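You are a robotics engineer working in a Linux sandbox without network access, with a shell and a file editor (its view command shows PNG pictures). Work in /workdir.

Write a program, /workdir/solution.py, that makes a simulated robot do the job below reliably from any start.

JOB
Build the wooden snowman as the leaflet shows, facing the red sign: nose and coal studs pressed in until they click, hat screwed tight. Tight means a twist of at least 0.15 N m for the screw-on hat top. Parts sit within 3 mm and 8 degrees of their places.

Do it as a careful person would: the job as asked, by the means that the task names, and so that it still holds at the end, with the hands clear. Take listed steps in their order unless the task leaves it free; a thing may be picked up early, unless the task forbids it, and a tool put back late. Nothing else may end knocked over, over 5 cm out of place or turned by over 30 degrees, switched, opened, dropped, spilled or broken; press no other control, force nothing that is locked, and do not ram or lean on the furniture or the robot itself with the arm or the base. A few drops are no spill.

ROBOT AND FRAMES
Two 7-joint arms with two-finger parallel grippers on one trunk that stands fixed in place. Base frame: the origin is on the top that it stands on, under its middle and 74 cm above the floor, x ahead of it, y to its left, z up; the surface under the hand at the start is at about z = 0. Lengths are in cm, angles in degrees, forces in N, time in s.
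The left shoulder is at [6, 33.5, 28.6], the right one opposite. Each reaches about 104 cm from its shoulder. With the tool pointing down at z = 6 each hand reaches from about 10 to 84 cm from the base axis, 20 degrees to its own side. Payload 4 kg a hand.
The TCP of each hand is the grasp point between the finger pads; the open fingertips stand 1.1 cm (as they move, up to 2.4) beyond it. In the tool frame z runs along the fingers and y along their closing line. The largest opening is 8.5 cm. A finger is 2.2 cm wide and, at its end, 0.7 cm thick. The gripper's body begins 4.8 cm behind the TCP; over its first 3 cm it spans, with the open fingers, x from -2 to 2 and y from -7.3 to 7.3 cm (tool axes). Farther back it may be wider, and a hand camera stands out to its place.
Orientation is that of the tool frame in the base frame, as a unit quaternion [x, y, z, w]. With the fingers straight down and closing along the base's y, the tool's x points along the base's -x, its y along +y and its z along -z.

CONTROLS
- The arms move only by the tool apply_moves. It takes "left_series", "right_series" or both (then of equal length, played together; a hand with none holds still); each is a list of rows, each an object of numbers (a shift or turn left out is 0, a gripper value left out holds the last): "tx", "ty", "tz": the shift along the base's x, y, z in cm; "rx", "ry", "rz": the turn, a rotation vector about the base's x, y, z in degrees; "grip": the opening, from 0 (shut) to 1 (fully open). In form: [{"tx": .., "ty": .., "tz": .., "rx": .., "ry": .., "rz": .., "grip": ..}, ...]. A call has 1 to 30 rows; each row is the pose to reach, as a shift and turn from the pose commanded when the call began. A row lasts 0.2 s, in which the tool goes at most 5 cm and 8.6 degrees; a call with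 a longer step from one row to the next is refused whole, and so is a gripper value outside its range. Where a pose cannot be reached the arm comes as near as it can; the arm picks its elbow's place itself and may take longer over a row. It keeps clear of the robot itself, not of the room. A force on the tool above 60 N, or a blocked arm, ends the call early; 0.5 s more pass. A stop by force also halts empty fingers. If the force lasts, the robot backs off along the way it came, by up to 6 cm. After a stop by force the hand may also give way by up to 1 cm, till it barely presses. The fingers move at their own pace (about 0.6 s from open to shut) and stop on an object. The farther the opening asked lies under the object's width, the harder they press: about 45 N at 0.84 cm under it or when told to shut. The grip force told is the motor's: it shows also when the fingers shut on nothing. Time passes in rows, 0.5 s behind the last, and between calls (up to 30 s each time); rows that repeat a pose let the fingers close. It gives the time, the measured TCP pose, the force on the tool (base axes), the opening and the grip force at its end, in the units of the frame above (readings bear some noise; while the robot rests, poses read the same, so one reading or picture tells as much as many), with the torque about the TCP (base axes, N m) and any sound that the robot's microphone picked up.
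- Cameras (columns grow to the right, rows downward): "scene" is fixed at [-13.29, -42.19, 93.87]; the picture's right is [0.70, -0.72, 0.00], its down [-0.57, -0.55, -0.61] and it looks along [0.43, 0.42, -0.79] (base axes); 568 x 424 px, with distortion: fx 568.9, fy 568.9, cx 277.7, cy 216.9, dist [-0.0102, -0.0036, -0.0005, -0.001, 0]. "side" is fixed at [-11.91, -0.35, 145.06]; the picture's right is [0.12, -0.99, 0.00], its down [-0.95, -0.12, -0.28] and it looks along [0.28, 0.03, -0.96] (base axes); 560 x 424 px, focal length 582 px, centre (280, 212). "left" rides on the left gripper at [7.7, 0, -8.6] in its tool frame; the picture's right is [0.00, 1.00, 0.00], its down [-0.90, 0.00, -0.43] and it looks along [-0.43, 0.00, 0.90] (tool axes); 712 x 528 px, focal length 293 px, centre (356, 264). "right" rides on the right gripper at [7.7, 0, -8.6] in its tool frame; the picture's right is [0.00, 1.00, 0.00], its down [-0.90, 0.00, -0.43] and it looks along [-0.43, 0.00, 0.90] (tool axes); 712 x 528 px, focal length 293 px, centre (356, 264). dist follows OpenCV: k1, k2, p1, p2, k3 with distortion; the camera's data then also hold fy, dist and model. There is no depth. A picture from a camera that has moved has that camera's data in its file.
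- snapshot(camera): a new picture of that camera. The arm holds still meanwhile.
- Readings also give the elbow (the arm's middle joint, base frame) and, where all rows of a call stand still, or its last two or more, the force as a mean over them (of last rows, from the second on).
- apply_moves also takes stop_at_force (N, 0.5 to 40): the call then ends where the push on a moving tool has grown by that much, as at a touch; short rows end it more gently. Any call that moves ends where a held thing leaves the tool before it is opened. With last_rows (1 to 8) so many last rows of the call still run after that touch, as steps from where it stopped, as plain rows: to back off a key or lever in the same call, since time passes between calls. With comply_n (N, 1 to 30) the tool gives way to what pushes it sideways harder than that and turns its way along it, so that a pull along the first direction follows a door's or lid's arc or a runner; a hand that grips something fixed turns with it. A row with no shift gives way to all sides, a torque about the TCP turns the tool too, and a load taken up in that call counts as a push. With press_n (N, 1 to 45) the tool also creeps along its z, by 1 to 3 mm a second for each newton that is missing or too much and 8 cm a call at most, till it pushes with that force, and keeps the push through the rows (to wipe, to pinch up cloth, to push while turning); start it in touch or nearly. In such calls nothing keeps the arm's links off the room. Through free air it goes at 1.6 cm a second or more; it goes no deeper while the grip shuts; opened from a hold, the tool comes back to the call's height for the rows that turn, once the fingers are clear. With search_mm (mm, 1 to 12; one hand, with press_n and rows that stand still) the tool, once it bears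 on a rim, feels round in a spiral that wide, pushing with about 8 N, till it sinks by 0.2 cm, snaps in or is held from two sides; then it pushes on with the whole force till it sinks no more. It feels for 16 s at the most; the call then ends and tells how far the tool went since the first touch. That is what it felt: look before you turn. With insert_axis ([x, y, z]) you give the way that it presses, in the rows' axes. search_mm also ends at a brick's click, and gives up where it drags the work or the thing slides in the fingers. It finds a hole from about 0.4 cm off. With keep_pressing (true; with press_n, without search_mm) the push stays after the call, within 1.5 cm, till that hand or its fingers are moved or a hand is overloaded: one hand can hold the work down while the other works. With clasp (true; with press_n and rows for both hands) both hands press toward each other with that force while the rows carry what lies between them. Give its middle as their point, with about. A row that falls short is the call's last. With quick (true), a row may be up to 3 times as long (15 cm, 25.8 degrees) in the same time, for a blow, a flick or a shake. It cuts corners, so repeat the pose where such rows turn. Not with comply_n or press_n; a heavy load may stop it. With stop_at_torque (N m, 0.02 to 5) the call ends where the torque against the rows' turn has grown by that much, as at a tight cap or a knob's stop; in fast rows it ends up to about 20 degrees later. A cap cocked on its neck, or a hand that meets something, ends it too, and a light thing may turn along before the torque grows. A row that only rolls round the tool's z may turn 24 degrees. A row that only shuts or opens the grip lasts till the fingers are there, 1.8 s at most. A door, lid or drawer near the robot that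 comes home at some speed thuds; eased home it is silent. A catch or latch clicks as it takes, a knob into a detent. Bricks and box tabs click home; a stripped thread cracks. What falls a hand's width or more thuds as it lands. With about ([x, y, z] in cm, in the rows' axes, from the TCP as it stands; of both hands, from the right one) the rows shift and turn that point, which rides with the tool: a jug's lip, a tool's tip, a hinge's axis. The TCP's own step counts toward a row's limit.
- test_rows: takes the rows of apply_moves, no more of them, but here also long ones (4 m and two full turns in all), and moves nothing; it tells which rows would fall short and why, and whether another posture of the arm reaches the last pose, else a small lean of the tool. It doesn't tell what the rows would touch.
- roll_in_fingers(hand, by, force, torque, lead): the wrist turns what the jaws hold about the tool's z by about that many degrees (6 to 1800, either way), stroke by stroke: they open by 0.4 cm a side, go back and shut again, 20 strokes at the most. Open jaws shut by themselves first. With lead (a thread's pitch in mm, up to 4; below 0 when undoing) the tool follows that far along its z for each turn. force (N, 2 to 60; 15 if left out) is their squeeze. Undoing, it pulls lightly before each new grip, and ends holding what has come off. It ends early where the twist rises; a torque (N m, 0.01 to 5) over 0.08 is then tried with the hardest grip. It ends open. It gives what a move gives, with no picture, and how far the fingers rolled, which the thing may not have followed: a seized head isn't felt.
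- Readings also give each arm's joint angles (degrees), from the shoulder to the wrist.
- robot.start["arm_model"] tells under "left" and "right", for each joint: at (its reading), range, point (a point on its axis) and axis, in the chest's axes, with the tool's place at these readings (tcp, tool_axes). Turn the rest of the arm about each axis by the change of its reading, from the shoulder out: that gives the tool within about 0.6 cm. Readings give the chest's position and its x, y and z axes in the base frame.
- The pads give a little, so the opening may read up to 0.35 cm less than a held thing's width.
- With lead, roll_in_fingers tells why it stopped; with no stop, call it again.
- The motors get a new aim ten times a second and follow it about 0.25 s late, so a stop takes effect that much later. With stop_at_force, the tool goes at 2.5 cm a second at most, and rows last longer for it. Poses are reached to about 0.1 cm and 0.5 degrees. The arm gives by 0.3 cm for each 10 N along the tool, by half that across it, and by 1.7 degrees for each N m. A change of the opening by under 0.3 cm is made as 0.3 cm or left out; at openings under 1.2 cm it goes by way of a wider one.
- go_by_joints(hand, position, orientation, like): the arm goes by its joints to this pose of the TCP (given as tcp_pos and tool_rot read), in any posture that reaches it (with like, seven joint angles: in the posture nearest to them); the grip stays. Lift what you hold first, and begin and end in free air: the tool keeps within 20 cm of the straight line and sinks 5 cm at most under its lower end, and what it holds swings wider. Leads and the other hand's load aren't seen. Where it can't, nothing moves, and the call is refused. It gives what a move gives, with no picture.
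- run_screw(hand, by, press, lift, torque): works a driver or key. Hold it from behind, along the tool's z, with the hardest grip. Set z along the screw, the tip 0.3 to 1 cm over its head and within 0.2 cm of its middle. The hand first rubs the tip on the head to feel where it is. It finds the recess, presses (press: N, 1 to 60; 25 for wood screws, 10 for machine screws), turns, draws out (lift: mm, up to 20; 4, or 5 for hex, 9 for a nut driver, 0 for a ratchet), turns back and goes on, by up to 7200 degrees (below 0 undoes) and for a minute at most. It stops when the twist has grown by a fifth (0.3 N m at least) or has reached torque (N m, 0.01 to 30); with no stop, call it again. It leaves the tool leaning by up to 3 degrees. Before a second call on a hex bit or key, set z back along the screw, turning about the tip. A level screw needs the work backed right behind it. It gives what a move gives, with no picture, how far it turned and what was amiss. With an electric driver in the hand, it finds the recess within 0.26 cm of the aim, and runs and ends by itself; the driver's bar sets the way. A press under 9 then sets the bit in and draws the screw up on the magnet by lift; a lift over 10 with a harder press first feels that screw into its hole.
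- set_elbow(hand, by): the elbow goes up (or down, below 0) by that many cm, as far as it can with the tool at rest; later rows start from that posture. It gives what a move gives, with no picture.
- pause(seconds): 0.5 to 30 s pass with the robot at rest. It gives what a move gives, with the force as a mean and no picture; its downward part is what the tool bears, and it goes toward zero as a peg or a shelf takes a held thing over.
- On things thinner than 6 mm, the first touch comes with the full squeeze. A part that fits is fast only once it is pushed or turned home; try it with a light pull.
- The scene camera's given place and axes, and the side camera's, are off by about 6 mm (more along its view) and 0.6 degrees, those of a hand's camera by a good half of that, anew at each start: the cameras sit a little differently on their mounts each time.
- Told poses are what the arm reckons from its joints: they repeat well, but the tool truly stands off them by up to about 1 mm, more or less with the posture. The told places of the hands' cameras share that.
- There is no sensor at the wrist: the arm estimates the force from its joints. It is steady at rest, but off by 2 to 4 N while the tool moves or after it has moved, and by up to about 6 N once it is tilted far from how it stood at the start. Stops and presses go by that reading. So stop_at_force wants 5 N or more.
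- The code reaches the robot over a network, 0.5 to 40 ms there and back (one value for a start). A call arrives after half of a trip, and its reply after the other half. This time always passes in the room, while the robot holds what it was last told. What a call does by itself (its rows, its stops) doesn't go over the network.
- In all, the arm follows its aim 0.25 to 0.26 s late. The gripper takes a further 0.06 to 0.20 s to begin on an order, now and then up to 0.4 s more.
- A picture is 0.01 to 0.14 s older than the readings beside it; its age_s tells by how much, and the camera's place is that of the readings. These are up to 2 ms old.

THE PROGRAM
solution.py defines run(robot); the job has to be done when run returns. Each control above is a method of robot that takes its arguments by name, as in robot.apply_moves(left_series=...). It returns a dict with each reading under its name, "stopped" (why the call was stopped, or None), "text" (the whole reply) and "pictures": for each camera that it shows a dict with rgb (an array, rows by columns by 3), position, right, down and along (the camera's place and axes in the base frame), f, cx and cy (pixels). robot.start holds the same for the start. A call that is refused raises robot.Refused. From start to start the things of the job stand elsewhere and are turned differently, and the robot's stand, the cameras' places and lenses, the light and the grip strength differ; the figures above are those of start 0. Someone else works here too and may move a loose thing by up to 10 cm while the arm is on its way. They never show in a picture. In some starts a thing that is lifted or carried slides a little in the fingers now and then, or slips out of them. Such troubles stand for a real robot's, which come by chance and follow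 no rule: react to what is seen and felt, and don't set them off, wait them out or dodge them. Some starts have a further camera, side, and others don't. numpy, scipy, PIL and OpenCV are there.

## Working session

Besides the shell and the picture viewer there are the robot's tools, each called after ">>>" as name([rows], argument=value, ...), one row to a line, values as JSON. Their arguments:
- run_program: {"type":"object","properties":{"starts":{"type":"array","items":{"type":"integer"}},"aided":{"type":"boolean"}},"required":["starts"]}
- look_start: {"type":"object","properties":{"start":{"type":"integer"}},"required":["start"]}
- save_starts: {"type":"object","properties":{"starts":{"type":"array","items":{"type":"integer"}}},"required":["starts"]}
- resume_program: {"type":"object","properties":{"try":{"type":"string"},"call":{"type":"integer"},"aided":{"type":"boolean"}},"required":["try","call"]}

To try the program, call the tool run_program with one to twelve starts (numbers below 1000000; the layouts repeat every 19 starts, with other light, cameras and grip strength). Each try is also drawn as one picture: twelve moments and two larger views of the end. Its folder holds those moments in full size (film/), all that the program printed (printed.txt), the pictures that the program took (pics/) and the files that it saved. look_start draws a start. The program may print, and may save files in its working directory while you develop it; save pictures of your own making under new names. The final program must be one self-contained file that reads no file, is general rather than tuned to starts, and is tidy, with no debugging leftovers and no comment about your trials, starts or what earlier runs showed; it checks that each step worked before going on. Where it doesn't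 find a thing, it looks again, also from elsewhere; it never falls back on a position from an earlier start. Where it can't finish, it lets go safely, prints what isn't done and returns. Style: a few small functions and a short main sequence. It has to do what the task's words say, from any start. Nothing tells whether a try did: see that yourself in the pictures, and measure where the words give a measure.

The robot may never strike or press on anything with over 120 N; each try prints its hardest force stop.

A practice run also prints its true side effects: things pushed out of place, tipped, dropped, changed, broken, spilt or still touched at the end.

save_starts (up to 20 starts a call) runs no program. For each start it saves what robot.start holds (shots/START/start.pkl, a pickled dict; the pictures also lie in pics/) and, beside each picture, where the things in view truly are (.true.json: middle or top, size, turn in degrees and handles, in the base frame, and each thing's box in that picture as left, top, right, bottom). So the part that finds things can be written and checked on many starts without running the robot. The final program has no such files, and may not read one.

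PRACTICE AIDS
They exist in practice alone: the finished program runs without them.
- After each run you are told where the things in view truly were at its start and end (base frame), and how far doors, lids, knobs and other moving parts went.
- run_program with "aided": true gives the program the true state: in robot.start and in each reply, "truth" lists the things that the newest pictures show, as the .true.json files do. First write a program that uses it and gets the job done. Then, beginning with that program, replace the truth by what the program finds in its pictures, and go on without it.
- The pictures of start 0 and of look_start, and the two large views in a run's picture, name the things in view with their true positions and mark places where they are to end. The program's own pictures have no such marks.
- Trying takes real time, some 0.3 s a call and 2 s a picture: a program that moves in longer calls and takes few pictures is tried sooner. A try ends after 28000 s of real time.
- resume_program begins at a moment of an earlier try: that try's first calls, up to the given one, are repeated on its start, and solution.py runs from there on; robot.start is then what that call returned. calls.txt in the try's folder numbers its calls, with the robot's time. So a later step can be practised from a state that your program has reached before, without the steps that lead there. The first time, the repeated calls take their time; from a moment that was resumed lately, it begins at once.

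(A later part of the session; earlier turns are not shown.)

```bash
cd /workdir; cat src/h_job.py
```

```text
# ---------------------------------------------------------------- looking about

def survey(cell):
    """Looks over the whole table from above, each time from other places, and finds what is missing."""
    for arm in sorted(cell.arms, key=is_parked):
        for x, y in ((38, 28), (14, 28), (24, 2)):
            point = [x, y * SIDE[arm.hand], 0] + cell.chance.normal(0, 1 + 60 * cell.daring, 3) * (X + Y)
            cell.eyes.look(view(cell, point, Z - 0.25 * X, 42, [arm]))
    cell.eyes.find(6)
    cell.clutter = clutter(cell, cell.eyes.pictures[-6:])


def search(cell, name):
    """Looks for a thing from two sides where it was last; failing that, everywhere."""
    if name in cell.eyes.lost and PICTURES_NEEDED.get(name, 1) <= 2 and cell.setbacks[name] % 3 < 2:
        point = cell.eyes.lost[name] * (X + Y) + 3 * Z
        for side in (1, -1):
            cell.eyes.look(view(cell, point, [-0.4, 0.5 * side, 1], 23 if name in PUSH_FITS else 32))
        del cell.eyes.lost[name]
        cell.eyes.find(2, 0.7 * CONVINCING)
    else:
        survey(cell)
    if name not in cell.things:
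        raise Trouble(f'the {kind(name)} is not in sight')


def face(cell, name):
    """Looks at a ball from its front, going round it till the front shows; tells whether it did."""
    ball = cell.things[name]
    front = ball.pose[:3, 0] * (X + Y) if ball.base else -X
    for count, yaw in enumerate((0, 100, -100, 180), 1):
        middle = apply(ball.pose, BALLS[name][1] / 2 * Z)
        cell.eyes.look(view(cell, middle, apply(turn(Z, yaw), front) + 0.55 * Z, 21), name)
        if cell.eyes.orient(ball, count):
            return True
    if ball.base:
        straighten(cell, name)
        raise Trouble(f'the front of the {name} ball is not in sight')
    return False


def inspect(cell, name):
    """Measures the finished snowman anew, from its front and from both sides."""
    cell.eyes.stir(*SEATS)
    for yaw, distance in ((-60, 27), (0, 27), (60, 27), (20, 40)):
        pose = cell.things[name].pose @ turn(Z, yaw)
        cell.eyes.look(view(cell, apply(pose, 10 * Z), pose[:3, 0] + 0.6 * Z, distance), *SEATS)
    cell.inspected = True


# ---------------------------------------------------------------- taking and putting down

def widths_of(arm):
    return arm.width, arm.width + LOOSE


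def plan_delivery(cell, part, goal):
    """The best way for a held part to a goal; its index is that of the roll."""
    arm, rolls = part.base, ROLLS if goal.any_roll else ROLLS[:1]
    paths, costs = delivering(cell, arm, goal.pose @ rolls @ inv(part.local), goal)
    return best_way(cell, paths, widths_of(arm), costs=costs, arms=[arm])


def close_in(arm, tool, name):
    """Brings open fingers round a part, feeling for what may be in the way."""
    arm.move(tool @ shift(0, 0, (inv(tool) @ arm.pose)[2, 3] + 1))
    if not arm.move(tool, touch=12):
        raise Trouble(f'something is in the way to the {kind(name)}')
    arm.move(tool)


def take(cell, name, plan):
    """Looks at a part from just before it, grips it and lifts it."""
    (way, grip, hold), part = plan, cell.things[name]
    arm = reach(cell, way, min(hold.width + SPARE, OPEN), f'to the {kind(name)}')
    planned, lift = part.pose @ grip, lift_of(part)
    cell.eyes.look(arm, name)
    if differ(part.pose @ grip, planned, 0.8, 10):
        raise Trouble(f'the {kind(name)} does not lie as it seemed to')
    close_in(arm, part.pose @ grip, name)
    arm.fingers(0)
    if abs(arm.width - hold.width) > 0.4:
        cell.eyes.forget(name)
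        raise Trouble(f'the fingers missed the {kind(name)}')
    arm.held_width, arm.way_out, arm.course, arm.attempts = arm.width, None, [], 0
    local = inv(arm.pose) @ part.pose
    cell.fastened.discard(name)
    cell.eyes.put(name, arm, shift(-apply(local, hold.height * Z)[1] * Y) @ local, cell.eyes.roll_doubt(part) < 15)
    arm.step(lift, speed=5)


def handiness(cell, name, spots):
    """How good places are for a part to lie in: with room all round, near, and easy to reach."""
    others = [thing.body() for thing in cell.things.values() if thing.name != name]
    spheres = np.vstack([TRUNK, cell.clutter, [[*cell.site[:3, 3], DISC + 4]]] + others)
    spheres = spheres[spheres[:, 2] < 12]
    room = (norm(spots[:, None, :2] - spheres[:, :2], axis=-1) - spheres[:, 3]).min(1)
    cramped = np.maximum(29 - norm(abs(spots[:, :2]) - shoulder('left')[:2], axis=1), 0)
    merit = np.minimum(room, 8) - 2 * np.maximum(3.5 - room, 0) - 0.3 * cramped - abs(spots[:, :2] - [30, -5]) @ [0.1, 0.06]
    return merit - 0.06 * norm(spots - cell.things[name].pose[:3, 3], axis=1) + cell.chance.normal(0, 0.3, len(spots))


def rests(cell, name):
    """Goals for putting a part down, the better ones first; if it is due, first those that it can be fetched from."""
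    if name == 'stand':
        return [Goal(cell.site @ shift(0.05 * Z), LIFT * Z, False)]
    spots, goals = block(range(25 if name in BALLS else 16, 44, 3), range(-36, 40, 3), 0), []
    spots = spots[np.argsort(-handiness(cell, name, spots))]
    for tilt, (attempt, drop) in itertools.product(RESTS[kind(name)], enumerate(6 * [0.05] + 3 * [0.4] + 3 * [0.9])):
        yaw = cell.chance.uniform(0, 360) if tilt else 180
        pose = shift(spots[int(attempt ** 1.6)]) @ turn(Z, yaw) @ turn(Y, tilt) @ shift(-HOLDS[kind(name)][0].height * Z)
        goals.append(Goal(grounded(name, pose, drop), LIFT * Z, bool(tilt or attempt or name not in BALLS)))
    due = all(map(cell.is_seated, list(SEATS)[:list(SEATS).index(name)])) and 'stand' in cell.things
    return itertools.chain((goal for goal in goals if due and plan_fetch(cell, Thing(name, None, goal.pose))), goals)


def put_down(cell, name, *preferred):
    part = cell.things[name]
    arm = part.base
    for goal in itertools.chain(preferred, rests(cell, name)):
        way = plan_delivery(cell, part, goal)
        if way:
            break
    reach(cell, way, widths_of(arm)[1], f'to put the {kind(name)} down')
    arm.move(shift(-0.25 * Z) @ way.path[-1], touch=7)
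    cell.eyes.put(name, None, grounded(name, part.pose), roll_known=False)
    back_out(cell, arm)
    cell.eyes.look(view(cell, part.pose[:3, 3], Z - 0.4 * X, 32 if name == 'stand' else 22), name)


def nudge(cell, name):
    """Pushes a loose part a little way toward more room, with shut fingers."""
    part, ways = cell.things[name], []
    body, floor, tools = part.body(), lowest(name, part.pose), VIEWS[48:] @ shift(0, 0, -fingertip(0))
    middle = np.r_[body[:, :2].mean(0), floor]
    tools[:, 2, 3] += 0.25 - hand_gaps(tools, 0, TRUNK)[1].min(1)
    for push in ring(1, 0, 12) if name in SEATS and part.base is None else ():
        behind = ((middle - body[:, :3]) @ push + body[:, 3]).max() + 1.6
        starts, stroke = shift(middle - behind * push) @ tools, (behind + 4) * push
        paths = np.concatenate([approach(starts, -4 * starts[:, :3, 2]), approach(starts, stroke)[:, ::-1]], 1)
        paths = paths[hand_gaps(starts, 0, body)[0].min(1) > 0.2]
        cost = -0.1 * handiness(cell, name, middle[None] + 6 * push)[0]
        ways += [best_way(cell, paths, [0], [name], cost)] if len(paths) else []
    way = best_of(filter(None, ways))
    arm = reach(cell, way, 0, f'to get at the {kind(name)}')
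    cell.eyes.look(arm, name)
    cell.eyes.forget(name)
    if arm.move(way.path[0] @ shift(4 * Z), touch=8):
        arm.move(way.path[-1], touch=8)
    arm.way_out = arm.pose[:3, 3] - 4 * arm.pose[:3, 2], 0


def set_aside(cell, name):
    """Moves a part to where it's out of the way or easier to take."""
    for goal in rests(cell, name):
        plan = plan_transfer(cell, cell.things[name], goal, HOLDS[kind(name)])
        if plan:
            take(cell, name, plan)
            return put_down(cell, name, goal)
    nudge(cell, name)
    raise Trouble(f'the {kind(name)} could not be gripped as it lay')


# ---------------------------------------------------------------- building

MOST_ATTEMPTS = 3


def stop_gap(name):
    """How far from its seat a part's straight way in ends."""
    return 0.75 if name == 'hat' else 0.2 if name in ('tree', *PUSH_FITS) else 0.05


def seat_goal(cell, name, spare):
    """A part's goal that much short of the end of its way in."""
    seat, gap = cell.seat(name), stop_gap(name) + spare
    way = (SEATS[name].depth + 2.2 - gap) * seat[:3, 2]
    return Goal(seat @ shift(gap * Z), way, name not in BALLS, SEATS[name].base in BALLS)


def plan_fetch(cell, part):
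    return plan_transfer(cell, part, seat_goal(cell, part.name, 0.1), HOLDS[kind(part.name)][:1])


def is_accessible(cell, name, skip):
    """Whether a hand has room at a part's seat once these things are gone."""
    hold, goal, pose = HOLDS[kind(name)][0], seat_goal(cell, name, 0.1), grounded(name, turn(Y, RESTS[kind(name)][0]))
    arounds = [around for tilt in hold.tilts if (around := grips(name, pose, hold, tilt)) is not None]
    return any(delivery_merit(cell, arm, around, goal, hold, skip).max() > 0.3 for around in arounds for arm in cell.arms)


def loose_parts(cell, place):
    """The parts that lie loose, and how far they are from a place, the nearest first."""
    gaps = {name: (norm(thing.body()[:, :2] - place[:2], axis=1) - thing.body()[:, 3]).min()
            for name, thing in cell.things.items() if name in SEATS and thing.base is None}
    return dict(sorted(gaps.items(), key=lambda item: item[1]))


def in_the_way(cell, site):
    """The loose parts that lie where the stand and the fingers need room; a tall one needs more."""
    return [name for name, gap in loose_parts(cell, site[:3, 3]).items()
            if gap < DISC + 1 + cell.things[name].body()[:, 2].max()]


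def choose_site(cell, name):
    """Settles where the stand is to be: turned a little to the right arm, with room for a hand on either side."""
    trial, stand = copy.copy(cell), Thing(name, None, SAME)
    trial.things = {each: thing for each, thing in cell.things.items() if each not in PARTS}
    fixed = np.vstack([cell.clutter] + [thing.body() for thing in trial.things.values()])
    trial.things.update({each: Thing(each, stand, SEATS[each].pose) for each in ON_ROD}, stand=stand)

    def merit(site):
        room = (norm(fixed[:, :2] - site[:2, 3], axis=1) - fixed[:, 3]).min() - DISC
        return min(room, 5) - len(in_the_way(cell, site)) - abs(site[:2, 3] - [32, 14]) @ [0.3, 0.1]

    sites = sorted(shift(block(range(26, 38), range(2, 25), 0)), key=merit, reverse=True)
    for site, yaw in itertools.product(sites, (200, 190, 210)):
        cell.site = stand.local = site @ turn(Z, yaw)
        if all(is_accessible(trial, each, ()) for each in PUSH_FITS):
            return
    cell.site = sites[0] @ turn(Z, 200)


def set_up(cell, name):
    """Clears the stand's site, then moves the stand there."""
    blocking = in_the_way(cell, cell.site)
    set_aside(cell, blocking[0] if blocking else name)


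def hindrance(cell, name):
    """The part that has to be moved before one can be fetched: a loose one that bars its seat, else that part itself."""
    loose = [name] + [each for each in loose_parts(cell, cell.site[:3, 3]) if each != name]
    return next((each for count, each in enumerate(loose, 1) if is_accessible(cell, name, loose[:count])), name)


def fetch(cell, name):
    """Takes a part so that it can go to its seat; where no grip allows that, it is first laid elsewhere."""
    known = name not in BALLS or cell.eyes.roll_doubt(cell.things[name]) < 15 or face(cell, name)
    plan = (known or cell.setbacks[name] % 2 == 0) and plan_fetch(cell, cell.things[name])
    if not plan and cell.eyes.swap(name):
        plan = plan_fetch(cell, cell.things[name])
    if plan:
        return take(cell, name, plan)
    cell.setbacks[name] += 1
    set_aside(cell, hindrance(cell, name))


def line_up(cell, name, aim):
    """Brings a held part just before its rod or hole, watched from the side by the other hand.

    That hand then holds the stand if the part is to be pushed in sideways.
    """
    part, depth, seat = cell.things[name], SEATS[name].depth, cell.seat(name)
    arm, planned = part.base, aim(depth)
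    beyond = apply(seat, [1, 1, 0] * (inv(seat) @ arm.pose)[:3, 2]) - seat[:3, 3]
    sides = np.outer([1, -1], arm.pose[:3, 1]) + beyond + 0.22 * (Z + seat[:3, 2])
    helper = view(cell, apply(seat, (depth + 1) * Z), sides, 25)
    cell.eyes.unsettle(part)
    for gap in (1.4, 0.7, 0.25):
        if gap < 0.5 and SEATS[name].base in BALLS:
            hold_stand(cell, helper)
        cell.eyes.look(helper, SEATS[name].base)
        cell.eyes.look(arm)
        if differ(aim(depth), planned, 1.2, 9):
            raise Trouble(f'the {kind(name)} has shifted in the fingers')
        arm.move(aim(depth + gap), speed=5)


def slide_in(cell, name, aim):
    """Moves a part that is lined up to its seat. On a rim that takes the push it feels for the way in."""
    part, axis = cell.things[name], cell.seat(name)[:3, 2]
    arm, end = part.base, stop_gap(name)
    free = arm.move(aim(max(SEATS[name].depth - 1.4, end)), touch=8)
    if not free and name != 'hat':
        arm.press(-axis, 9, search_mm=3.5)
    elif name in PUSH_FITS:
        arm.press(-axis, 9)
    for _ in range(3):
        left = (part.pose[:3, 3] - cell.seat(name)[:3, 3]) @ axis - end
        if left < 0.2 or name == 'hat' or arm.step(-left * axis, touch=10):
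            break
    cell.eyes.stir(name)


def confirm(cell, name, watcher, arm, grip):
    """Sees that a part has stayed where it was let go. One that lies on a finger instead is caught, to be laid down."""
    try:
        cell.eyes.look(watcher, name)
    except Trouble:
        arm.fingers(0)
        if arm.width > 0.4:
            arm.held_width, arm.attempts = arm.width, MOST_ATTEMPTS
            cell.eyes.put(name, arm, grip)
        raise


def insert(cell, name):
    """Puts a held part on its rod or into its hole, lets go, and sees that it is there."""
    part, seat, end = cell.things[name], SEATS[name], stop_gap(name)
    arm, helper = part.base, cell.other(part.base)
    way, arm.attempts = plan_delivery(cell, part, seat_goal(cell, name, 0.4)), arm.attempts + 1
    if way is None or arm.attempts > MOST_ATTEMPTS:
        return put_down(cell, name)

    def aim(gap):
        return cell.seat(name) @ shift(gap * Z) @ ROLLS[way.index] @ inv(part.local)

    reach(cell, way, widths_of(arm)[1], f'to the place of the {kind(name)}')
    line_up(cell, name, aim)
    slide_in(cell, name, aim)
    cell.eyes.look(helper)
    offset = inv(cell.seat(name)) @ part.pose
    log('   offset', offset[:3, 3], '%.1f' % angle(offset[:3, 2], Z))  # DEBUG
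    if norm(offset[:3, 3]) > end + (0.27 if name in PUSH_FITS else 0.45):
        raise Trouble(f'the {kind(name)} did not go in')
    if name == 'hat':
        hold_stand(cell, helper)
        arm.roll(360, TIGHT)
    grip, rest = part.local, shift(np.clip(offset[2, 3], 0, 1) * (name in FASTENED) * Z) @ turn(Z, heading(offset[:, 0]))
    cell.eyes.put(name, cell.things[seat.base], seat.pose @ rest, roll_known=False)
    back_out(cell, arm)
    back_out(cell, helper)
    cell.eyes.stir(*BALLS if name == 'brim' else ())
    if name != 'hat':
        confirm(cell, name, helper if seat.base == 'stand' else arm, arm, grip)


def straighten(cell, name):
    """Turns a ball on the rod toward the sign."""
    ball, hold = cell.things[name], HOLDS[name][0]
    back = turn(Z, -np.clip(heading(ball.local[:, 0]), -50, 50))
    around = np.concatenate([shift(hold.height * Z) @ ROLLS[::2] @ lean(0, tilt) for tilt in (0, 42, -57, -70, -85)])
    around = around @ shift(0, 0, 1 - fingertip(hold.width))
    before, after = ball.pose @ around, ball.pose @ back @ around
    paths = np.concatenate([approach(before, -6 * before[:, :3, 2]), approach(after, -6 * after[:, :3, 2])[:, ::-1]], 1)
    way = best_way(cell, paths, (hold.width, hold.width + SPARE), [name])
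    arm = reach(cell, way, hold.width + SPARE, f'to turn the {name} ball')
    cell.eyes.look(arm, name)
    close_in(arm, ball.pose @ around[way.index], name)
    arm.fingers(0)
    arm.move(ball.pose @ back @ around[way.index])
    arm.way_out = way.path[-1, :3, 3], hold.width + SPARE
    cell.eyes.put(name, ball.base, ball.local @ back)
    back_out(cell, arm)
    cell.eyes.stir(*BALLS)


def click_in(cell, name):
    """Pinches a stud or the nose home against the back of its ball."""
    ball = cell.things[SEATS[name].base]
    radius, height = BALLS[ball.name]
    span = 2 * radius + length(name) - SEATS[name].depth
    around = np.array([lean(yaw, tilt) for yaw in (90, -90) for tilt in range(-50, -91, -8)])
    around = shift(span / 2 + 0.1 - radius, 0, height / 2) @ around @ shift(0, 0, 0.9 - fingertip(span))
    tools = ball.pose @ around
    way = best_way(cell, approach(tools, -6 * tools[:, :3, 2]), (span, OPEN), [ball.name, name])
    arm = reach(cell, way, OPEN, f'to press the {kind(name)} in')
    cell.eyes.look(arm, name)
    close_in(arm, ball.pose @ around[way.index], name)
    for width in (span + 0.1, span - 0.3, 0):
        arm.fingers(width)
        if arm.reply.get('heard'):
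            break
    home = arm.reply.get('heard') == 'snap' and arm.width < span + 0.2 or -0.25 < arm.width - span < 0.05
    if home:
        cell.fastened.add(name)
        cell.eyes.put(name, ball, SEATS[name].pose)
    back_out(cell, arm)
    cell.eyes.stir()
    cell.eyes.look(arm, name)
    if not home:
        raise Trouble(f'the {kind(name)} did not click')


def hold_stand(cell, arm):
    """Presses the stand to the table with shut fingers."""
    tools = np.array([turn(Z, yaw) @ shift(5.4, 0, PLATE + 0.4) @ lean(aside, tilt) @ shift(0, 0, -fingertip(0))
                      for yaw in range(30, 360, 30) for aside in (-30, 0, 30) for tilt in (-48, -60)])
    tools = cell.things['stand'].pose @ tools
    tools[:, 2, 3] += PAD * abs(tools[:, 2, 0])
    way = best_way(cell, approach(tools, -4 * tools[:, :3, 2]), [0], arms=[arm])
    reach(cell, way, 0, 'to hold the stand')
    arm.move(way.path[-1], touch=8)
    arm.lean_on(30)
    cell.eyes.stir()


def screw_tight(cell, name):
    """One hand holds the stand while the other screws the hat down."""
    hat, hold = cell.things[name], HOLDS[name][0]
    around = grips(name, hat.pose, hold, 0)
    way = best_way(cell, approach(hat.pose @ around, 5 * Z), (hold.width, hold.width + SPARE), [name])
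    arm = reach(cell, way, hold.width + SPARE, 'to the hat')
    hold_stand(cell, cell.other(arm))
    cell.eyes.look(arm, name)
    close_in(arm, hat.pose @ around[way.index], name)
    tight = any(arm.roll(900, TIGHT) for _ in range(4))
    cell.eyes.put(name, hat.base, SEATS[name].pose)
    back_out(cell, arm)
    back_out(cell, cell.other(arm))
    cell.eyes.stir()
    cell.eyes.look(view(cell, hat.pose[:3, 3], 0.3 * Z - X, 22), name)
    if not tight:
        raise Trouble('the hat is not tight')
    cell.fastened.add(name)


# ---------------------------------------------------------------- the job

MOST_STEPS, MOST_SETBACKS = 160, 10


def is_off(part):
    """Whether a seated part is farther from its place than is allowed."""
    offset = part.offset()
    return norm(offset[:3, 3]) > 0.28 or angle(offset[:3, 2], Z) > 7.5


def need(cell, name):
    """The action that a part needs next; None if it is done."""
    part = cell.things.get(name)
    if part is None:
        return search
    if name == 'stand':
        if cell.site is None:
            return choose_site
        return set_up if part.base or differ(part.pose, cell.site, 1.5, 10) and not cell.is_seated('big') else None
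    if not cell.is_seated(name):
        return insert if part.base else fetch
    if name in BALLS and not cell.is_seated('hat'):
        return face if cell.eyes.roll_doubt(part) > 2.5 else straighten if abs(heading(part.local[:, 0])) > 3 else None
    if name in FASTENED and (name not in cell.fastened or is_off(part)):
        return screw_tight if name == 'hat' else click_in
    return fetch if name not in ON_ROD and is_off(part) else None


def next_step(cell):
    """The leaflet's next step, unless a hand has to be emptied or something lost has to be found first."""
    steps = [(action, name) for name in PARTS if (action := need(cell, name))]
    if steps and (steps[0][0] is insert or 'stand' not in cell.things):
        return steps[0]
    unload = [(put_down, cell.load(arm).name) for arm in cell.arms if cell.load(arm)]
    seek = [(search, name) for name in THINGS if cell.eyes.is_missing(name) and cell.setbacks[name] < 3]
    return next(iter(unload + seek + steps + [(inspect, 'stand')] * (not cell.inspected)), None)


def let_go(cell):
    """Notes what has slipped out of the fingers, and gets the hands out of tight places."""
    for arm in cell.arms:
        if cell.load(arm) and arm.held_width is None:
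            cell.eyes.forget(cell.load(arm).name)
            arm.fingers(arm.width + 1)
    for arm in cell.arms:
        back_out(cell, arm)


def build(cell):
    """Takes step after step till all is done, or till one part has failed too often."""
    name = 'stand'
    for _ in range(MOST_STEPS):
        try:
            let_go(cell)
            step = next_step(cell)
            if step is None or cell.setbacks[step[1]] >= MOST_SETBACKS:
                return
            action, name = step
            cell.inspected, cell.daring = False, 0.02 * cell.setbacks[name]
            action(cell, name)
        except (Trouble, cell.robot.Refused) as trouble:
            print(f'{name}: {trouble}')
            cell.setbacks[name] += 1
            cell.eyes.stir(name)


def clear_away(cell):
    """Puts down what the hands still hold, and parks an arm that is low or near the snowman."""
    for arm in 4 * cell.arms:
        try:
            let_go(cell)
            if cell.load(arm):
                put_down(cell, cell.load(arm).name)
            if arm.pose[2, 3] < 15 or norm(arm.pose[:2, 3] - cell.eyes.kit['stand'].pose[:2, 3]) < 20:
                park(cell, arm)
        except (Trouble, cell.robot.Refused) as trouble:
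            print(trouble)


def run(robot):
    cell = Cell(robot)
    build(cell)
    clear_away(cell)
    undone = [name for name in PARTS if need(cell, name)]
    print(f'not done: {", ".join(undone)}' if undone else 'the snowman is built')
```

```bash
cd /workdir; cat dev/log.py dev/build.sh dev/sub.py dev/rp.py; ls dev runs | head -150
```

```text
# ================================================================ DEV ONLY
import pickle, time, os
np.set_printoptions(precision=2, suppress=True, linewidth=220)
NAMES = {'snowman stand': 'stand', 'big snowball': 'big', 'middle snowball': 'middle', 'snowman head': 'head', 'knitted scarf ring': 'scarf', 'top hat brim': 'brim', 'twig arm': 'twig', 'little fir tree': 'tree', 'toy broom': 'broom', 'screw-on hat top': 'hat', 'carrot nose': 'nose', 'coal stud': 'stud', 'peg board': 'board', 'snowman leaflet': 'leaflet'}
MIDDLE = dict(stud=1, nose=1.8, twig=3.05, broom=4.4, tree=3.55, hat=1.2, brim=.55, scarf=.45, big=2.7, middle=2.25, head=1.85, stand=9.3, board=.9)
def true_poses(truth):
    P = []
    for t in truth:
        n = NAMES.get(t['name'])
        if not n: continue
        c = np.array(t['centre'], float); a = t['yaw']
        if n in ('stand', 'big', 'middle', 'head'): T = shift(c[0], c[1], t['foot_top_z'][0]) @ turn(Z, a - 90)
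        elif n == 'stud': T = shift(c) @ turn(Z, a + 180) @ turn(Y, 180 - t['tilt']) @ shift(0, 0, -1)
        elif n == 'nose': T = shift(c) @ turn(Z, a) @ turn(Y, t['tilt']) @ shift(0, 0, -1.8)
        elif n == 'leaflet': T = shift(c[0], c[1], 0) @ turn(Z, a) @ shift(0, -9.65, 0)
        else: T = shift(c[0], c[1], t['foot_top_z'][0]) @ turn(Z, a)
        P.append((n, T, t))
    return P
LOGFILE = 'log.txt'
def log(*a):
    open(LOGFILE, 'a').write(' '.join(str(x) for x in a) + '\n')
class Spy:
    def __init__(s, robot):
        s.robot, s.n, s.start, s.Refused, s.last = robot, 0, robot.start, robot.Refused, robot.start
    def __getattr__(s, name):
        def call(**kw):
            s.n += 1
            try: r = getattr(s.robot, name)(**kw)
            except s.Refused as e:
                log(f'[{s.n}] {name} REFUSED {e}'); raise
            s.last = r
            if name == 'snapshot': return r
            h = kw.get('hand') or ('left' if 'left_series' in kw else 'right'); g = lambda k: np.array(r[h + '_' + k])
            opt = {k: v for k, v in kw.items() if k in ('stop_at_force', 'press_n', 'search_mm', 'by', 'stop_at_torque')}
            if 'like' in kw: opt = 'dq %d' % abs(g('joint angles') - kw['like']).max()
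            ex = {k: v for k, v in r.items() if not k.startswith(('left_', 'right_', 'chest', 'left joints', 'right joints', 'stopped', 'stops so')) and k not in ('text', 'truth', 'pictures', 't')}
            log(f"[{s.n}] {r['t']:.0f}s", name[:5], h[0], g('tcp_pos'), 'F', g('contact_force'), 'w', g('gripper_width'), g('joint angles').round().astype(int), opt or '', ex or '', (r['stopped'] or '')[:90], 'REACH' if 'out of reach' in r['text'] else '')
            return r
        return call
def traced(f):
    def g(cell, *a, **k):
        log('>>', f.__name__, *[x for x in a if isinstance(x, str)])
        try: return f(cell, *a, **k)
        except Trouble as e:
            if not hasattr(e, 'told'): log('!!', f.__name__, e)
            e.told = 1; raise
    g.__name__ = f.__name__
    return g
for _n in 'survey search face inspect take put_down set_aside set_up fetch insert straighten click_in hold_stand screw_tight clear_away nudge'.split():
    if _n in globals(): globals()[_n] = traced(globals()[_n])
_plan_transfer = plan_transfer
def plan_transfer(cell, part, goal, holds):
    t = time.process_time(); p = _plan_transfer(cell, part, goal, holds)
    log('   plan', part.name, part.pose[:3, 3], goal.pose[:3, 3], None if p is None else (p[0].arm.hand, round(float(p[0].value), 2), 'h', p[2].height, 'tilt %.0f' % angle(-p[1][:3, 2], Z), 'cam', 'low' if p[1][2, 0] < 0 else 'high'), '%.1fs' % (time.process_time() - t))
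    return p
_reach = reach
def reach(cell, way, width, purpose):
    if way: log('   way', purpose, way.arm.hand, round(float(way.value), 2), 'z', way.path[-1][:3, 2], 'x', way.path[-1][:3, 0])
    return _reach(cell, way, width, purpose)
def state_of(cell):
    key = lambda b: getattr(b, 'hand', None) or getattr(b, 'name', None)
    return dict(things={n: (key(t.base), t.local) for n, t in cell.things.items()}, handled={n: key(t.base) for n, t in cell.eyes.kit.items()}, doubt=cell.eyes.doubt.astype(np.float32), clutter=cell.clutter, site=cell.site, fastened=set(cell.fastened), ghosts=dict(cell.ghosts), riders=dict(cell.eyes.riders),
                arms={a.hand: dict(local=a.local, bias=a.bias, held_width=a.held_width, way_out=a.way_out, course=a.course, attempts=a.attempts) for a in cell.arms}, lenses={l.name: dict(local=l.local, table=l.table, joints=l.joints) for l in cell.eyes.lenses.values()})
def restore(cell, s):
    bases = {**{a.hand: a for a in cell.arms}, **cell.eyes.kit, None: None}; cell.things.clear()
    for n, b in s['handled'].items(): cell.eyes.kit[n].base = bases[b]
    for n, (b, local) in s['things'].items():
        t = cell.things[n] = cell.eyes.kit[n]; t.base, t.local = bases[b], local
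    cell.eyes.doubt, cell.clutter, cell.site, cell.fastened = s['doubt'].astype(float), s['clutter'], s['site'], set(s['fastened'])
    cell.ghosts, cell.eyes.riders = s.get('ghosts', {}), s.get('riders', {})
    for a in cell.arms: a.__dict__.update(s['arms'][a.hand]); cell.eyes.lenses[a].__dict__.update(s['lenses'][a.hand])
def errors(cell, truth):
    E = {}
    for m, t in cell.things.items():
        C = [(apply(t.pose, MIDDLE[n] * Z) - tr['centre'], T, tr) for n, T, tr in true_poses(truth) if n == kind(m) and n in MIDDLE]
        if C:
            d, T, tr = min(C, key=lambda c: norm(c[0]))
            if norm(d) < 2.5 or kind(m) not in ('stud', 'twig') or len(C) > 1:
                E[m] = d, (heading(t.pose[:, 0]) - heading(T[:, 0]) + 180) % 360 - 180 if m in ('stand', *BALLS) else angle(t.pose[:3, 2], Z) - (180 - tr['tilt'] if kind(m) == 'stud' else tr['tilt'])
    return E
_look = Eyes.look
OPS, DEPTH = [], [0]
def recorded(f):
    def g(s, *a, **k):
        if not DEPTH[0]: OPS.append((f.__name__, [('node', getattr(x, 'hand', None) or x.name) if isinstance(x, (Arm, Thing)) else x for x in a], k))
        DEPTH[0] += 1
        try: return f(s, *a, **k)
        finally: DEPTH[0] -= 1
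    return g
for _n in 'put forget unsettle stir find orient swap'.split(): setattr(Eyes, _n, recorded(getattr(Eyes, _n)))
def spied_look(s, arm, *expected):
    cell = s.cell; before = state_of(cell); s.k = getattr(s, 'k', 0) + 1
    log(f'[{cell.robot.n + 1}] look {s.k}', arm.hand, *expected[:2])
    ops = OPS[:]; OPS.clear(); DEPTH[0] += 1
    try: _look(s, arm, *expected)
    finally:
        DEPTH[0] -= 1
        r = {**arm.reply, **cell.robot.last}
        if 'pictures' in r and arm.hand in r['pictures']:
            r['pictures'] = {arm.hand: {k: v for k, v in r['pictures'][arm.hand].items() if k != 'rgb'}}
            pickle.dump(dict(before=before, ops=ops, reply=r, hand=arm.hand, expected=expected, call=cell.robot.n), open('look_%03d.pkl' % s.k, 'wb'))
        if 'truth' in r:
            E = errors(cell, r['truth']); ref = E.get('stand', [0 * Z])[0]; out = []
            for m, (d, a) in E.items():
                t = cell.things[m]; d = d - ref * (t.base is not None)
                if t.base in cell.arms or m in expected[:2] or norm(d) > .3 or abs(a) > 4 and (m not in BALLS or s.roll_doubt(t) < 15): out.append(f"{m}{'*' * (t.base in cell.arms)}{d}{a:.0f}")
            if out: log('     err', *out)
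Eyes.look = spied_look
_run = run
_next_step, T0 = next_step, time.time()
def next_step(cell):
    if time.time() - T0 > 4500 and LOGFILE == 'log.txt': print('DEV TIME CAP'); return None
    return _next_step(cell)
def run(robot):
    t, w = time.process_time(), time.time()
    try: _run(Spy(robot))
    finally: log('cpu', time.process_time() - t, 'real', time.time() - w)
#!/bin/bash
# build.sh dev|final
cd /workdir
python - "$1" <<'PY'
import glob,sys
s='\n\n'.join(open(f).read().strip('\n')+'\n' for f in sorted(glob.glob('src/[a-z]_*.py')))
if sys.argv[1]=='dev': s+=open('dev/log.py').read()
else: s=''.join(l for l in s.splitlines(True) if '# DEBUG' not in l)
compile(s,'solution.py','exec'); open('solution.py','w').write(s); print(len(s.splitlines()),'lines')
PY
def sub(f, old, new):
    f = '/workdir/src/' + f if '/' not in f else f
    s = open(f).read(); assert old in s, (f, old); open(f, 'w').write(s.replace(old, new, 1))
"""Replay of logged looks with the current source."""
import sys, glob, pickle, time, os, numpy as np
sys.path.insert(0, '/workdir/dev')
from PIL import Image
import vis
src = ''.join(open(f).read() + '\n' for f in sorted(glob.glob('/workdir/src/[a-z]_*.py'))) + open('/workdir/dev/log.py').read().split('_look = Eyes.look')[0]
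SRC = f'/tmp/rp_src{os.getpid()}.py'; open(SRC, 'w').write(src); exec(compile(src, SRC, 'exec'))
log = print
def rundir(r): return r if '/' in r else glob.glob('/workdir/runs/' + r.replace(':', '_start'))[0]
def load(run, k):
    d = pickle.load(open(rundir(run) + '/look_%03d.pkl' % k, 'rb'))
    f = sorted((x for x in glob.glob(rundir(run) + '/pics/*.png') if not os.path.basename(x).startswith('000')), key=lambda x: int(os.path.basename(x).split('_')[0]))[k - 1:]
    p = d['reply']['pictures'][d['hand']]; assert d['hand'] in f[0]
    d['file'] = f[0]; p['rgb'] = np.array(Image.open(f[0]).convert('RGB')); return d
class Tape:
    class Refused(Exception): pass
    def __init__(s, d): s.start = s.r = d['reply']; s.n = 0
    def snapshot(s, camera): return s.r
def cell_at(run, k):
    d = load(run, k); cell = Cell(Tape(d)); restore(cell, d['before']); return cell, d, cell.arms[d['hand'] == 'right']
def feed(cell, d):
    cell.robot.r = d['reply']
    for a in cell.arms: a.note(d['reply'])
    return cell.arms[d['hand'] == 'right']
def overlay(cell, pic, zoom=2, box=None, dots=True):
    im = cv2.resize((pic.image * pic.lens.table).clip(0, 255).astype(np.uint8), None, fx=zoom, fy=zoom, interpolation=cv2.INTER_CUBIC)
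    pic.draw(cell)
    for k, p in enumerate(pic.patches[1:], 1):
        if p.thing is None or not dots: continue
        for q in pic.rim(k)[1]: cv2.circle(im, tuple((((q + .5) * zoom - .5) * 16).round().astype(int).tolist()), 12, (255, 0, 255), -1, cv2.LINE_AA, 4)
    return im[box[1] * zoom:box[3] * zoom, box[0] * zoom:box[2] * zoom] if box else im
def around(pic, point, half):
    u, v = np.clip(pic.project(np.array(point))[0], half, [712 - half, 528 - half]).astype(int); return u - half, v - half, u + half, v + half
def tiles(ims, cols):
    ims = list(ims) + [ims[0] * 0] * (-len(ims) % cols)
    return np.vstack([np.hstack(ims[i:i + cols]) for i in range(0, len(ims), cols)])
if __name__ == '__main__':
    # rp.py run out thing half zoom cols looks...
    run, out, name, half, zoom, cols = sys.argv[1:7]; ims = []
    for k in map(int, sys.argv[7:]):
        cell, d, arm = cell_at(run, k); at = apply(cell.things[name].pose, MIDDLE.get(kind(name), 0) * Z) if name in cell.things else cell.seat(name)[:3, 3]
        pic = Picture(cell, arm, cell.eyes.lenses[arm]); cell.eyes.refine(pic, ("board", *PARTS))
        im = overlay(cell, pic, int(zoom), around(pic, at, int(half)) if int(half) else None).copy(); cv2.putText(im, str(k), (4, 18), 0, .6, (255, 255, 0), 2); ims.append(im)
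    vis.save(out, tiles(ims, int(cols)))
dev:
a.png
aided_eyes.py
b.png
base.py
build.sh
cal.py
colours.py
colplot.py
core0.py
data.py
dry.py
dryall.sh
exp1.py
exp2.py
exp3.py
exp4.py
exp5.py
exp6.py
expc.py
lay.png
lay.py
leaf1.png
leaf2.png
log.py
m.png
mem.py
mont.py
one.py
ov.txt
overview.py
pres.py
replay.py
resid.py
rp.py
sceneA.png
sceneB.png
show.py
sideA.png
sideB.png
sitemap.py
stats.py
sub.py
t.py
t2.py
t20.py
t21.py
t22.py
t23.py
t24.py
t25.py
t3.py
t4.py
t5.py
t6.py
t7.py
t8.py
tfind.py
unwrap.py
v
vis.py

runs:
002_start0
003_start0
004_start0
005_start0
006_start6
007_start2
008_start21
009_start100
009_start101
009_start102
009_start103
009_start104
009_start105
009_start106
009_start107
010_start18
011_start18
012_start18
013_start18
014_start18
015_start18
016_start18
017_start0
017_start102
017_start105
017_start106
018_start13
018_start9
019_start13
019_start9
020_start9
021_start13
021_start200
021_start201
021_start202
021_start204
021_start9
022_start300
022_start301
022_start302
022_start303
022_start304
022_start305
022_start306
022_start307
022_start308
022_start309
022_start310
022_start311
023_start309
024_start309
025_start311
026_start312
026_start313
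026_start314
026_start315
026_start316
026_start317
026_start318
026_start319
026_start320
026_start321
026_start322
026_start323
```

```bash
cd /workdir; cat dev/dry.py; cat dev/t25.py dev/t24.py
```

```text
import sys, json, glob, numpy as np, os
sys.path.insert(0, '/workdir/dev')
src = ''.join(open(f).read() + '\n' for f in sorted(glob.glob('/workdir/src/[a-z]_*.py'))) + open('/workdir/dev/log.py').read()
SRC = f'/tmp/dry_src{os.getpid()}.py'; open(SRC, 'w').write(src)
exec(compile(src, SRC, 'exec'))
def layout(s):
    T = {}
    for f in glob.glob(f'/workdir/shots/{s}/pics/*.true.json'):
        for t in json.load(open(f))['things']: T[(t['name'], tuple(t['centre']))] = t
    L = list(T.values()); names = [t['name'] for t in L]
    tw = [np.array(t['centre'][:2]) for t in L if t['name'] == 'twig arm']; br = [t for t in L if t['name'] == 'toy broom']
    if 'peg board' not in names:
        a = br[0]['yaw']; c = np.array(br[0]['centre'][:2]) - (turn(Z, a)[:2, :2] @ [8, 2.8])
        L.append(dict(name='peg board', centre=[*c, .9], yaw=a, tilt=0, foot_top_z=[0, 1.8]))
    if 'snowman leaflet' not in names: L.append(dict(name='snowman leaflet', centre=[57, 12, 13.3], yaw=-90, tilt=0, foot_top_z=[0, 26.5]))
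    for n, k in (('coal stud', 2), ('carrot nose', 1), ('screw-on hat top', 1), ('little fir tree', 1), ('top hat brim', 1)):
        for i in range(k - names.count(n)): L.append(dict(name=n, centre=[22 + 8 * i + (len(n) % 3) * 0, -30 - len(n) % 7, .65 if n[0] == 'c' else 1], yaw=30, tilt={'coal stud': 90, 'carrot nose': 104}.get(n, 0), foot_top_z=[0, 1]))
    return L
class Fake:
    class Refused(Exception): pass
    def __init__(s, lay):
        import pickle
        st = pickle.load(open(f'/workdir/shots/{lay}/start.pkl', 'rb')); s.t = 0
        s.T = {h: pose_of(np.array(st[h + '_tcp_pos']), Rotation.from_quat(st[h + '_tool_rot']).as_matrix()) for h in SIDE}
        s.q = {h: np.array(st[h + '_joint angles']) for h in SIDE}; s.w = {h: 8.5 for h in SIDE}
        s.truth = layout(lay); s.start = s.reply(); s.cell = None
    def reply(s, **kw):
        r = dict(t=s.t, stopped=None, text='', truth=s.truth)
        for h in SIDE:
            r.update({h + '_tcp_pos': s.T[h][:3, 3].tolist(), h + '_tool_rot': Rotation.from_matrix(s.T[h][:3, :3]).as_quat(), h + '_joint angles': s.q[h], h + '_gripper_width': s.w[h], h + '_gripper_force': 0, h + '_contact_force': [0, 0, 0], h + '_torque': [0, 0, 0]})
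        r.update(kw); return r
    def apply_moves(s, left_series=None, right_series=None, **kw):
        h = 'left' if left_series else 'right'; rows = left_series or right_series; r = rows[-1]; ex = {}
        d = np.array([r.get(k, 0) for k in ('tx', 'ty', 'tz')]); w = [r.get(k, 0) for k in ('rx', 'ry', 'rz')]
        s.t += .5 + max(.2 * len(rows), norm(d) / 2.5 if 'stop_at_force' in kw else 0)
        s.T[h] = pose_of(s.T[h][:3, 3] + d, Rotation.from_rotvec(w, degrees=True).as_matrix() @ s.T[h][:3, :3])
        q = nearest_posture(h, s.T[h], s.q[h])
        if q is None: log('UNREACHABLE')
        else: s.q[h] = q
        if 'grip' in r:
            s.w[h] = r['grip'] * 8.5; f = sys._getframe(); 
            while f and f.f_code.co_name not in ('take', 'click_in', 'straighten', 'reach', 'back_out'): f = f.f_back
            if f and 'hold' in f.f_locals and r['grip'] == 0: s.w[h] = f.f_locals['hold'].width
            if f and f.f_code.co_name == 'click_in': s.w[h] = f.f_locals['span']; ex = dict(heard='snap')
        return s.reply(**ex)
    def go_by_joints(s, hand, position, orientation, like):
        s.t += .9 + abs(s.q[hand] - like).max() / 50
        s.T[hand] = pose_of(np.array(position), Rotation.from_quat(orientation).as_matrix()); s.q[hand] = np.array(like); return s.reply()
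    def roll_in_fingers(s, hand, **kw): s.t += 60; s.w[hand] = 4.2; return s.reply(stopped='torque asked')
def dry_look(s, arm, *expected):
    s.cell.robot.robot.t += .2; log('snap '); s.doubt = s.doubt * 0 + np.diag(np.diag(s.doubt) * (np.diag(s.doubt) > 225))
def dry_find(s, count, enough=0):
    for n, T, tr in true_poses(s.cell.robot.robot.truth):
        for m in ([n + '1', n + '2'] if n in ('stud', 'twig') else [n]):
            if m not in s.cell.things:
                if m in NUDGED: T = shift((NUDGED.pop(m) - s.kit[m].local[:3, 3]) * [1, 1, 0]) @ s.kit[m].local
                s.put(m, None, T, False); break
NUDGED = {}
_nudge = nudge
def nudge(cell, name):
    _nudge(cell, name); a = [a for a in cell.arms if a.way_out][0]; p = apply(a.pose, fingertip(0) * Z); NUDGED[name] = p + 1.6 * unit((p - cell.eyes.lost[name]) * [1, 1, 0])
def dry_orient(s, ball, count): s.reset(ball); return True
def clutter(cell, pictures): return np.array([[62, 50, 4, 6], [*apply(cell.things['leaflet'].pose, 18 * Y) + 1000 * X + 30 * Z, 1000]])
Eyes.look, Eyes.find, Eyes.orient = dry_look, dry_find, dry_orient
def hops(L):
    import re
    return max([float(m) for m in re.findall(r'LOADED (\S+)', L)] + [0])
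_drive = drive
def drive(cell, arm, corners):
    t = time.process_time(); n = cell.robot.n; top = 0; hop = arm.hop
    def spy(p, q):
        nonlocal top; top = max(top, p[2, 3]); hop(p, q)
    arm.hop = spy
    try: _drive(cell, arm, corners)
    finally: del arm.hop
    if cell.load(arm): log('LOADED %.0f' % top, cell.load(arm).name, cell.robot.n - n, '%.1fs' % (time.process_time() - t))
if __name__ == '__main__':
    for lay in map(int, sys.argv[1:]):
        LOGFILE = f'/tmp/dry_{lay}.txt'; open(LOGFILE, 'w'); t0 = time.time()
        f = Fake(lay); print('== layout', lay); MOST_STEPS = 60; MOST_SETBACKS = 4
        try: run(f)
        except Trouble as e: print('FATAL', e)
        L = open(LOGFILE).read()
        print('   sim %.0f cpu %.0f' % (f.t, time.time() - t0), 'aside', dict(Counter(l.split()[-1] for l in L.split('\n') if l.startswith('>> set_aside'))), 'unreach', L.count('UNREACH'), 'trees', L.count('tree search'), 'pics', L.count('snap '), 'high', [l.split()[2] + l.split()[1] for l in L.split('\n') if l.startswith('LOADED') and float(l.split()[1]) > 28])
from rp import *
import re
rows=[]
for run in sorted(sum([glob.glob('/workdir/runs/%s_*'%r) for r in sys.argv[1:]],[])):
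    L=open(run+'/log.txt').read()
    for m in re.finditer(r'>> insert (stud\d|nose)\n((?:(?!>> (?!hold_stand)).*\n)*)',L):
        name,body=m[1],m[2]
        if 'offset' not in body: continue
        pre=body[:body.index('   offset')]; ks=[int(k) for k in re.findall(r'look (\d+) ',pre)]
        dl=pickle.load(open(run+'/look_%03d.pkl'%ks[-2],'rb')); dn=pickle.load(open(run+'/look_%03d.pkl'%ks[-1],'rb'))
        cell=Cell(Tape(dl)); restore(cell,dn['before']); part=cell.things[name]; arm=part.base; ball=cell.things[SEATS[name].base]
        if 'truth' not in dl['reply']: continue
        T=true_poses(dl['reply']['truth']); seat=cell.seat(name); axis=seat[:3,2]
        try:
            tp=min((t for t in T if t[0]==kind(name)),key=lambda t:norm(apply(part.pose,Z)-t[2]['centre'])); tb=[t for t in T if t[0]==ball.name][0]
        except Exception: continue
        yaw=(heading(ball.pose[:,0])-tb[2]['yaw']+90+180)%360-180
        e=apply(part.pose,MIDDLE[kind(name)]*Z)-tp[2]['centre']-(apply(ball.pose,MIDDLE[ball.name]*Z)-tb[2]['centre'])-np.radians(yaw)*BALLS[ball.name][0]*ball.pose[:3,1]
        tail=pre[pre.index('look %d '%ks[-2]):]; calls=re.findall(r'apply \w \[([^\]]*)\] F \[([^\]]*)\] w[^\]]*\] (.*)',tail)
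        out=[]; F0=np.array(calls[0][1].split(),float)
        for p,F,rest in calls:
            p=np.array(p.split(),float); o=(inv(seat)@shift(p-arm.reading[:3,3])@part.pose)[:3,3]; ol=arm.pose[:3,:3].T@(seat[:3,:3]@(o*[1,1,0]))
            f=np.array(F.split(),float)-F0
            out.append('%s%.2f(%+.2f %+.2f)F%.0f'%('S' if 'search' in rest else 'P' if 'press' in rest else '!' if 'stopped' in rest else '',o[2],ol[1],ol[2],f@axis))
        h=re.findall(r"apply \w \[([^\]]*)\].*press_n': 30",pre); hd=(heading(np.array(h[-1].split(),float)-ball.pose[:3,3])-heading(-axis)+180)%360-180
        et=arm.pose[:3,:3].T@e; rows.append((kind(name),et))
        print(run[-12:-9],run[-3:],name[:5].ljust(5),'e',et,'tilt%+3.0f'%(angle(part.pose[:3,2],Z)-tp[2]['tilt'] if name=='nose' else angle(part.pose[:3,2],Z)-180+tp[2]['tilt']),'zz%.1f'%arm.pose[2,2],'hold%4.0f'%hd,' '.join(out),'FAIL' if '!!' in body else '')
for k in ('stud','nose'):
    E=np.array([e for n,e in rows if n==k]); print(k,len(E),np.median(E,0),E.std(0))
from rp import *
run=sys.argv[1]; cell,d,arm=cell_at(run,1); pics=[]
for k in range(1,7):
    d=load(run,k); arm=feed(cell,d); pics.append(Picture(cell,arm,cell.eyes.lenses[arm]))
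T=[T for k in range(1,7) for n,T,t in true_poses(load(run,k)['reply']['truth']) if n=='stand'][0]
pieces=sketch('stand',0); print([p.colour for p in pieces])
poses=T@turn(Z,np.arange(0,360,30))
for play in (.45,.2,.05):
    print(play,agreement(pics,pieces,poses,play)); print('  wood',agreement(pics,pieces[:1],poses[:1],play),'red',agreement(pics,pieces[1:],poses,play))
f=resting(cell,pics,'stand',0); print(f.merit,f.pose[:3,3],heading(f.pose[:,0]),T[:3,3],heading(T[:,0]))
ims=[]
for pic in pics[1:3]+pics[5:]:
    b=around(pic,T[:3,3],100)
    for im in ((pic.image*pic.lens.table).clip(0,255).astype(np.uint8),np.dstack([pic.like['red'],pic.like['table'],pic.like['wood']])): ims.append(cv2.resize(im[b[1]:b[3],b[0]:b[2]],None,fx=2,fy=2))
vis.save('/tmp/a.png',tiles(ims,4))
colour,points,_=pieces[0]; size=np.ptp(points[:,0]); places=block(np.arange(-3,70,3),np.arange(-62,62,3),0)
b=places[blobs(pics,colour,places+[0,0,.9],size)]; print(len(b),b[:12,:2].tolist(), norm(b-T[:3,3],axis=1).min())
```

```bash
cd /workdir; for s in 315 316; do echo == $s; cat runs/026_start$s/printed.txt | head -30; done; grep -v '^\[[0-9]*\] [0-9]*s' runs/026_start315/log.txt | grep -v 'see leaflet' | grep -n -E '>>|!!|plan' | sed -n 1,90p
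```

```text
== 315
not done: stud1, stud2, nose, broom, tree, twig1, twig2
== 316
big: the part slipped out of the fingers
big: not where it should be: big
big: there is no way to get at the big
big: there is no way to get at the big
big: there is no way to get at the big
big: there is no way to get at the big
not done: big, middle, scarf, head, brim, hat, stud1, stud2, nose, broom, tree, twig1, twig2
1:>> search stand
2:>> survey
34:>> search stud2
40:>> set_up stand
41:>> set_aside stand
42:   plan stand [22.66 11.37  0.  ] [26.   14.    0.05] ('left', 0.86, 'h', 16.5, 'tilt 0', 'cam', 'low') 0.4s
43:>> take stand
48:>> put_down stand
54:>> fetch big
55:>> face big
61:   plan big [20.08 26.23  0.  ] [25.91 14.1   1.96] ('left', 0.89, 'h', 2.7, 'tilt 42', 'cam', 'low') 0.5s
62:>> take big
67:>> insert big
91:>> face big
97:>> fetch middle
98:>> face middle
122:   plan middle [19.79 34.96  0.  ] [25.94 14.08  7.36] ('left', 1.0, 'h', 2.25, 'tilt 42', 'cam', 'low') 0.5s
123:>> take middle
128:>> insert middle
152:>> face middle
158:>> fetch scarf
159:   plan scarf [44.93 11.08  0.  ] [25.94 14.08 11.86] ('right', 0.69, 'h', 0.45, 'tilt 20', 'cam', 'high') 2.6s
160:>> take scarf
165:>> insert scarf
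189:>> fetch head
190:>> face head
196:   plan head [43.82 28.17  0.  ] [25.95 14.12 12.76] ('left', 0.9, 'h', 1.85, 'tilt 0', 'cam', 'low') 0.6s
197:>> take head
202:>> insert head
228:>> face head
234:>> fetch brim
235:   plan brim [38.61 19.39  0.  ] [25.94 14.06 16.46] ('left', 0.99, 'h', 0.85, 'tilt 0', 'cam', 'low') 0.5s
236:>> take brim
241:>> insert brim
265:>> face big
271:>> face head
277:>> fetch hat
278:   plan hat [38.5  10.78  0.  ] [25.93 14.07 18.26] ('left', 0.9, 'h', 1.6, 'tilt 0', 'cam', 'low') 1.0s
279:>> take hat
284:>> insert hat
305:>> hold_stand
308:>> screw_tight hat
310:>> hold_stand
319:>> fetch stud1
320:   plan stud1 [21.22  0.44  0.69] [23.95 13.46  4.51] None 0.2s
321:   plan stud1 [ 41.47 -29.46   0.89] [23.95 13.46  4.51] None 0.1s
322:>> set_aside stud1
323:   plan stud1 [25.57 -6.77  0.75] [23.95 13.46  4.51] None 0.1s
324:   plan stud1 [ 34.75 -32.51   0.75] [23.95 13.46  4.51] None 0.1s
325:   plan stud1 [ 37.82 -32.26   0.75] [23.95 13.46  4.51] None 0.1s
326:   plan stud1 [ 31.74 -35.58   0.75] [23.95 13.46  4.51] None 0.1s
327:   plan stud1 [ 41.92 -35.03   0.75] [23.95 13.46  4.51] None 0.1s
328:   plan stud1 [28.44 -8.26  0.75] [23.95 13.46  4.51] None 0.1s
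329:   plan stud1 [ 31.82 -32.15   1.1 ] [23.95 13.46  4.51] None 0.2s
330:   plan stud1 [ 25.79 -29.37   1.1 ] [23.95 13.46  4.51] None 0.1s
331:   plan stud1 [ 25.89 -32.09   1.1 ] [23.95 13.46  4.51] None 0.1s
332:   plan stud1 [21.21 -5.37  1.6 ] [23.95 13.46  4.51] None 0.1s
333:   plan stud1 [42.84 26.29  1.6 ] [23.95 13.46  4.51] None 0.1s
334:   plan stud1 [39.18 30.72  1.6 ] [23.95 13.46  4.51] None 0.1s
335:   plan stud1 [ 41.47 -29.46   0.89] [25.57 -6.77  0.75] ('right', 0.81, 'h', 2.3, 'tilt 95', 'cam', 'high') 0.1s
336:>> take stud1
341:>> put_down stud1
347:>> fetch stud1
348:   plan stud1 [25.77 -6.97  0.71] [23.97 13.4   4.51] None 0.2s
349:   plan stud1 [21.2   0.48  0.67] [23.97 13.4   4.51] None 0.2s
350:>> set_aside stud1
351:   plan stud1 [17.57 -4.68  0.75] [23.97 13.4   4.51] None 0.2s
352:   plan stud1 [16.73 -3.39  0.75] [23.97 13.4   4.51] None 0.2s
353:   plan stud1 [20.32 -4.57  0.75] [23.97 13.4   4.51] None 0.1s
354:   plan stud1 [ 32.49 -31.26   0.75] [23.97 13.4   4.51] None 0.1s
355:   plan stud1 [27.3  -2.91  0.75] [23.97 13.4   4.51] None 0.1s
356:   plan stud1 [41.34  7.41  0.75] [23.97 13.4   4.51] None 0.1s
357:   plan stud1 [39.25 24.83  1.1 ] [23.97 13.4   4.51] None 0.1s
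358:   plan stud1 [ 26.55 -25.7    1.1 ] [23.97 13.4   4.51] None 0.2s
359:   plan stud1 [44.78 22.45  1.1 ] [23.97 13.4   4.51] None 0.1s
360:   plan stud1 [39.29 33.2   1.6 ] [23.97 13.4   4.51] None 0.1s
361:   plan stud1 [32.03 35.06  1.6 ] [23.97 13.4   4.51] None 0.1s
362:   plan stud1 [ 26.72 -28.09   1.6 ] [23.97 13.4   4.51] None 0.2s
363:   plan stud1 [21.2   0.48  0.67] [17.57 -4.68  0.75] ('right', 0.72, 'h', 2.3, 'tilt 91', 'cam', 'high') 0.1s
364:>> take stud1
369:>> put_down stud1
375:>> fetch stud1
376:   plan stud1 [17.6  -4.84  0.67] [23.95 13.39  4.51] None 0.2s
377:   plan stud1 [25.8  -6.98  0.71] [23.95 13.39  4.51] None 0.2s
378:>> set_aside stud1
379:   plan stud1 [25.38 -3.73  0.75] [23.95 13.39  4.51] None 0.2s
380:   plan stud1 [25.99 -6.92  0.75] [23.95 13.39  4.51] None 0.2s
381:   plan stud1 [25.85 -8.17  0.75] [23.95 13.39  4.51] None 0.2s
382:   plan stud1 [29.35 -4.86  0.75] [23.95 13.39  4.51] None 0.2s
383:   plan stud1 [ 23.94 -12.96   0.75] [23.95 13.39  4.51] None 0.1s
```

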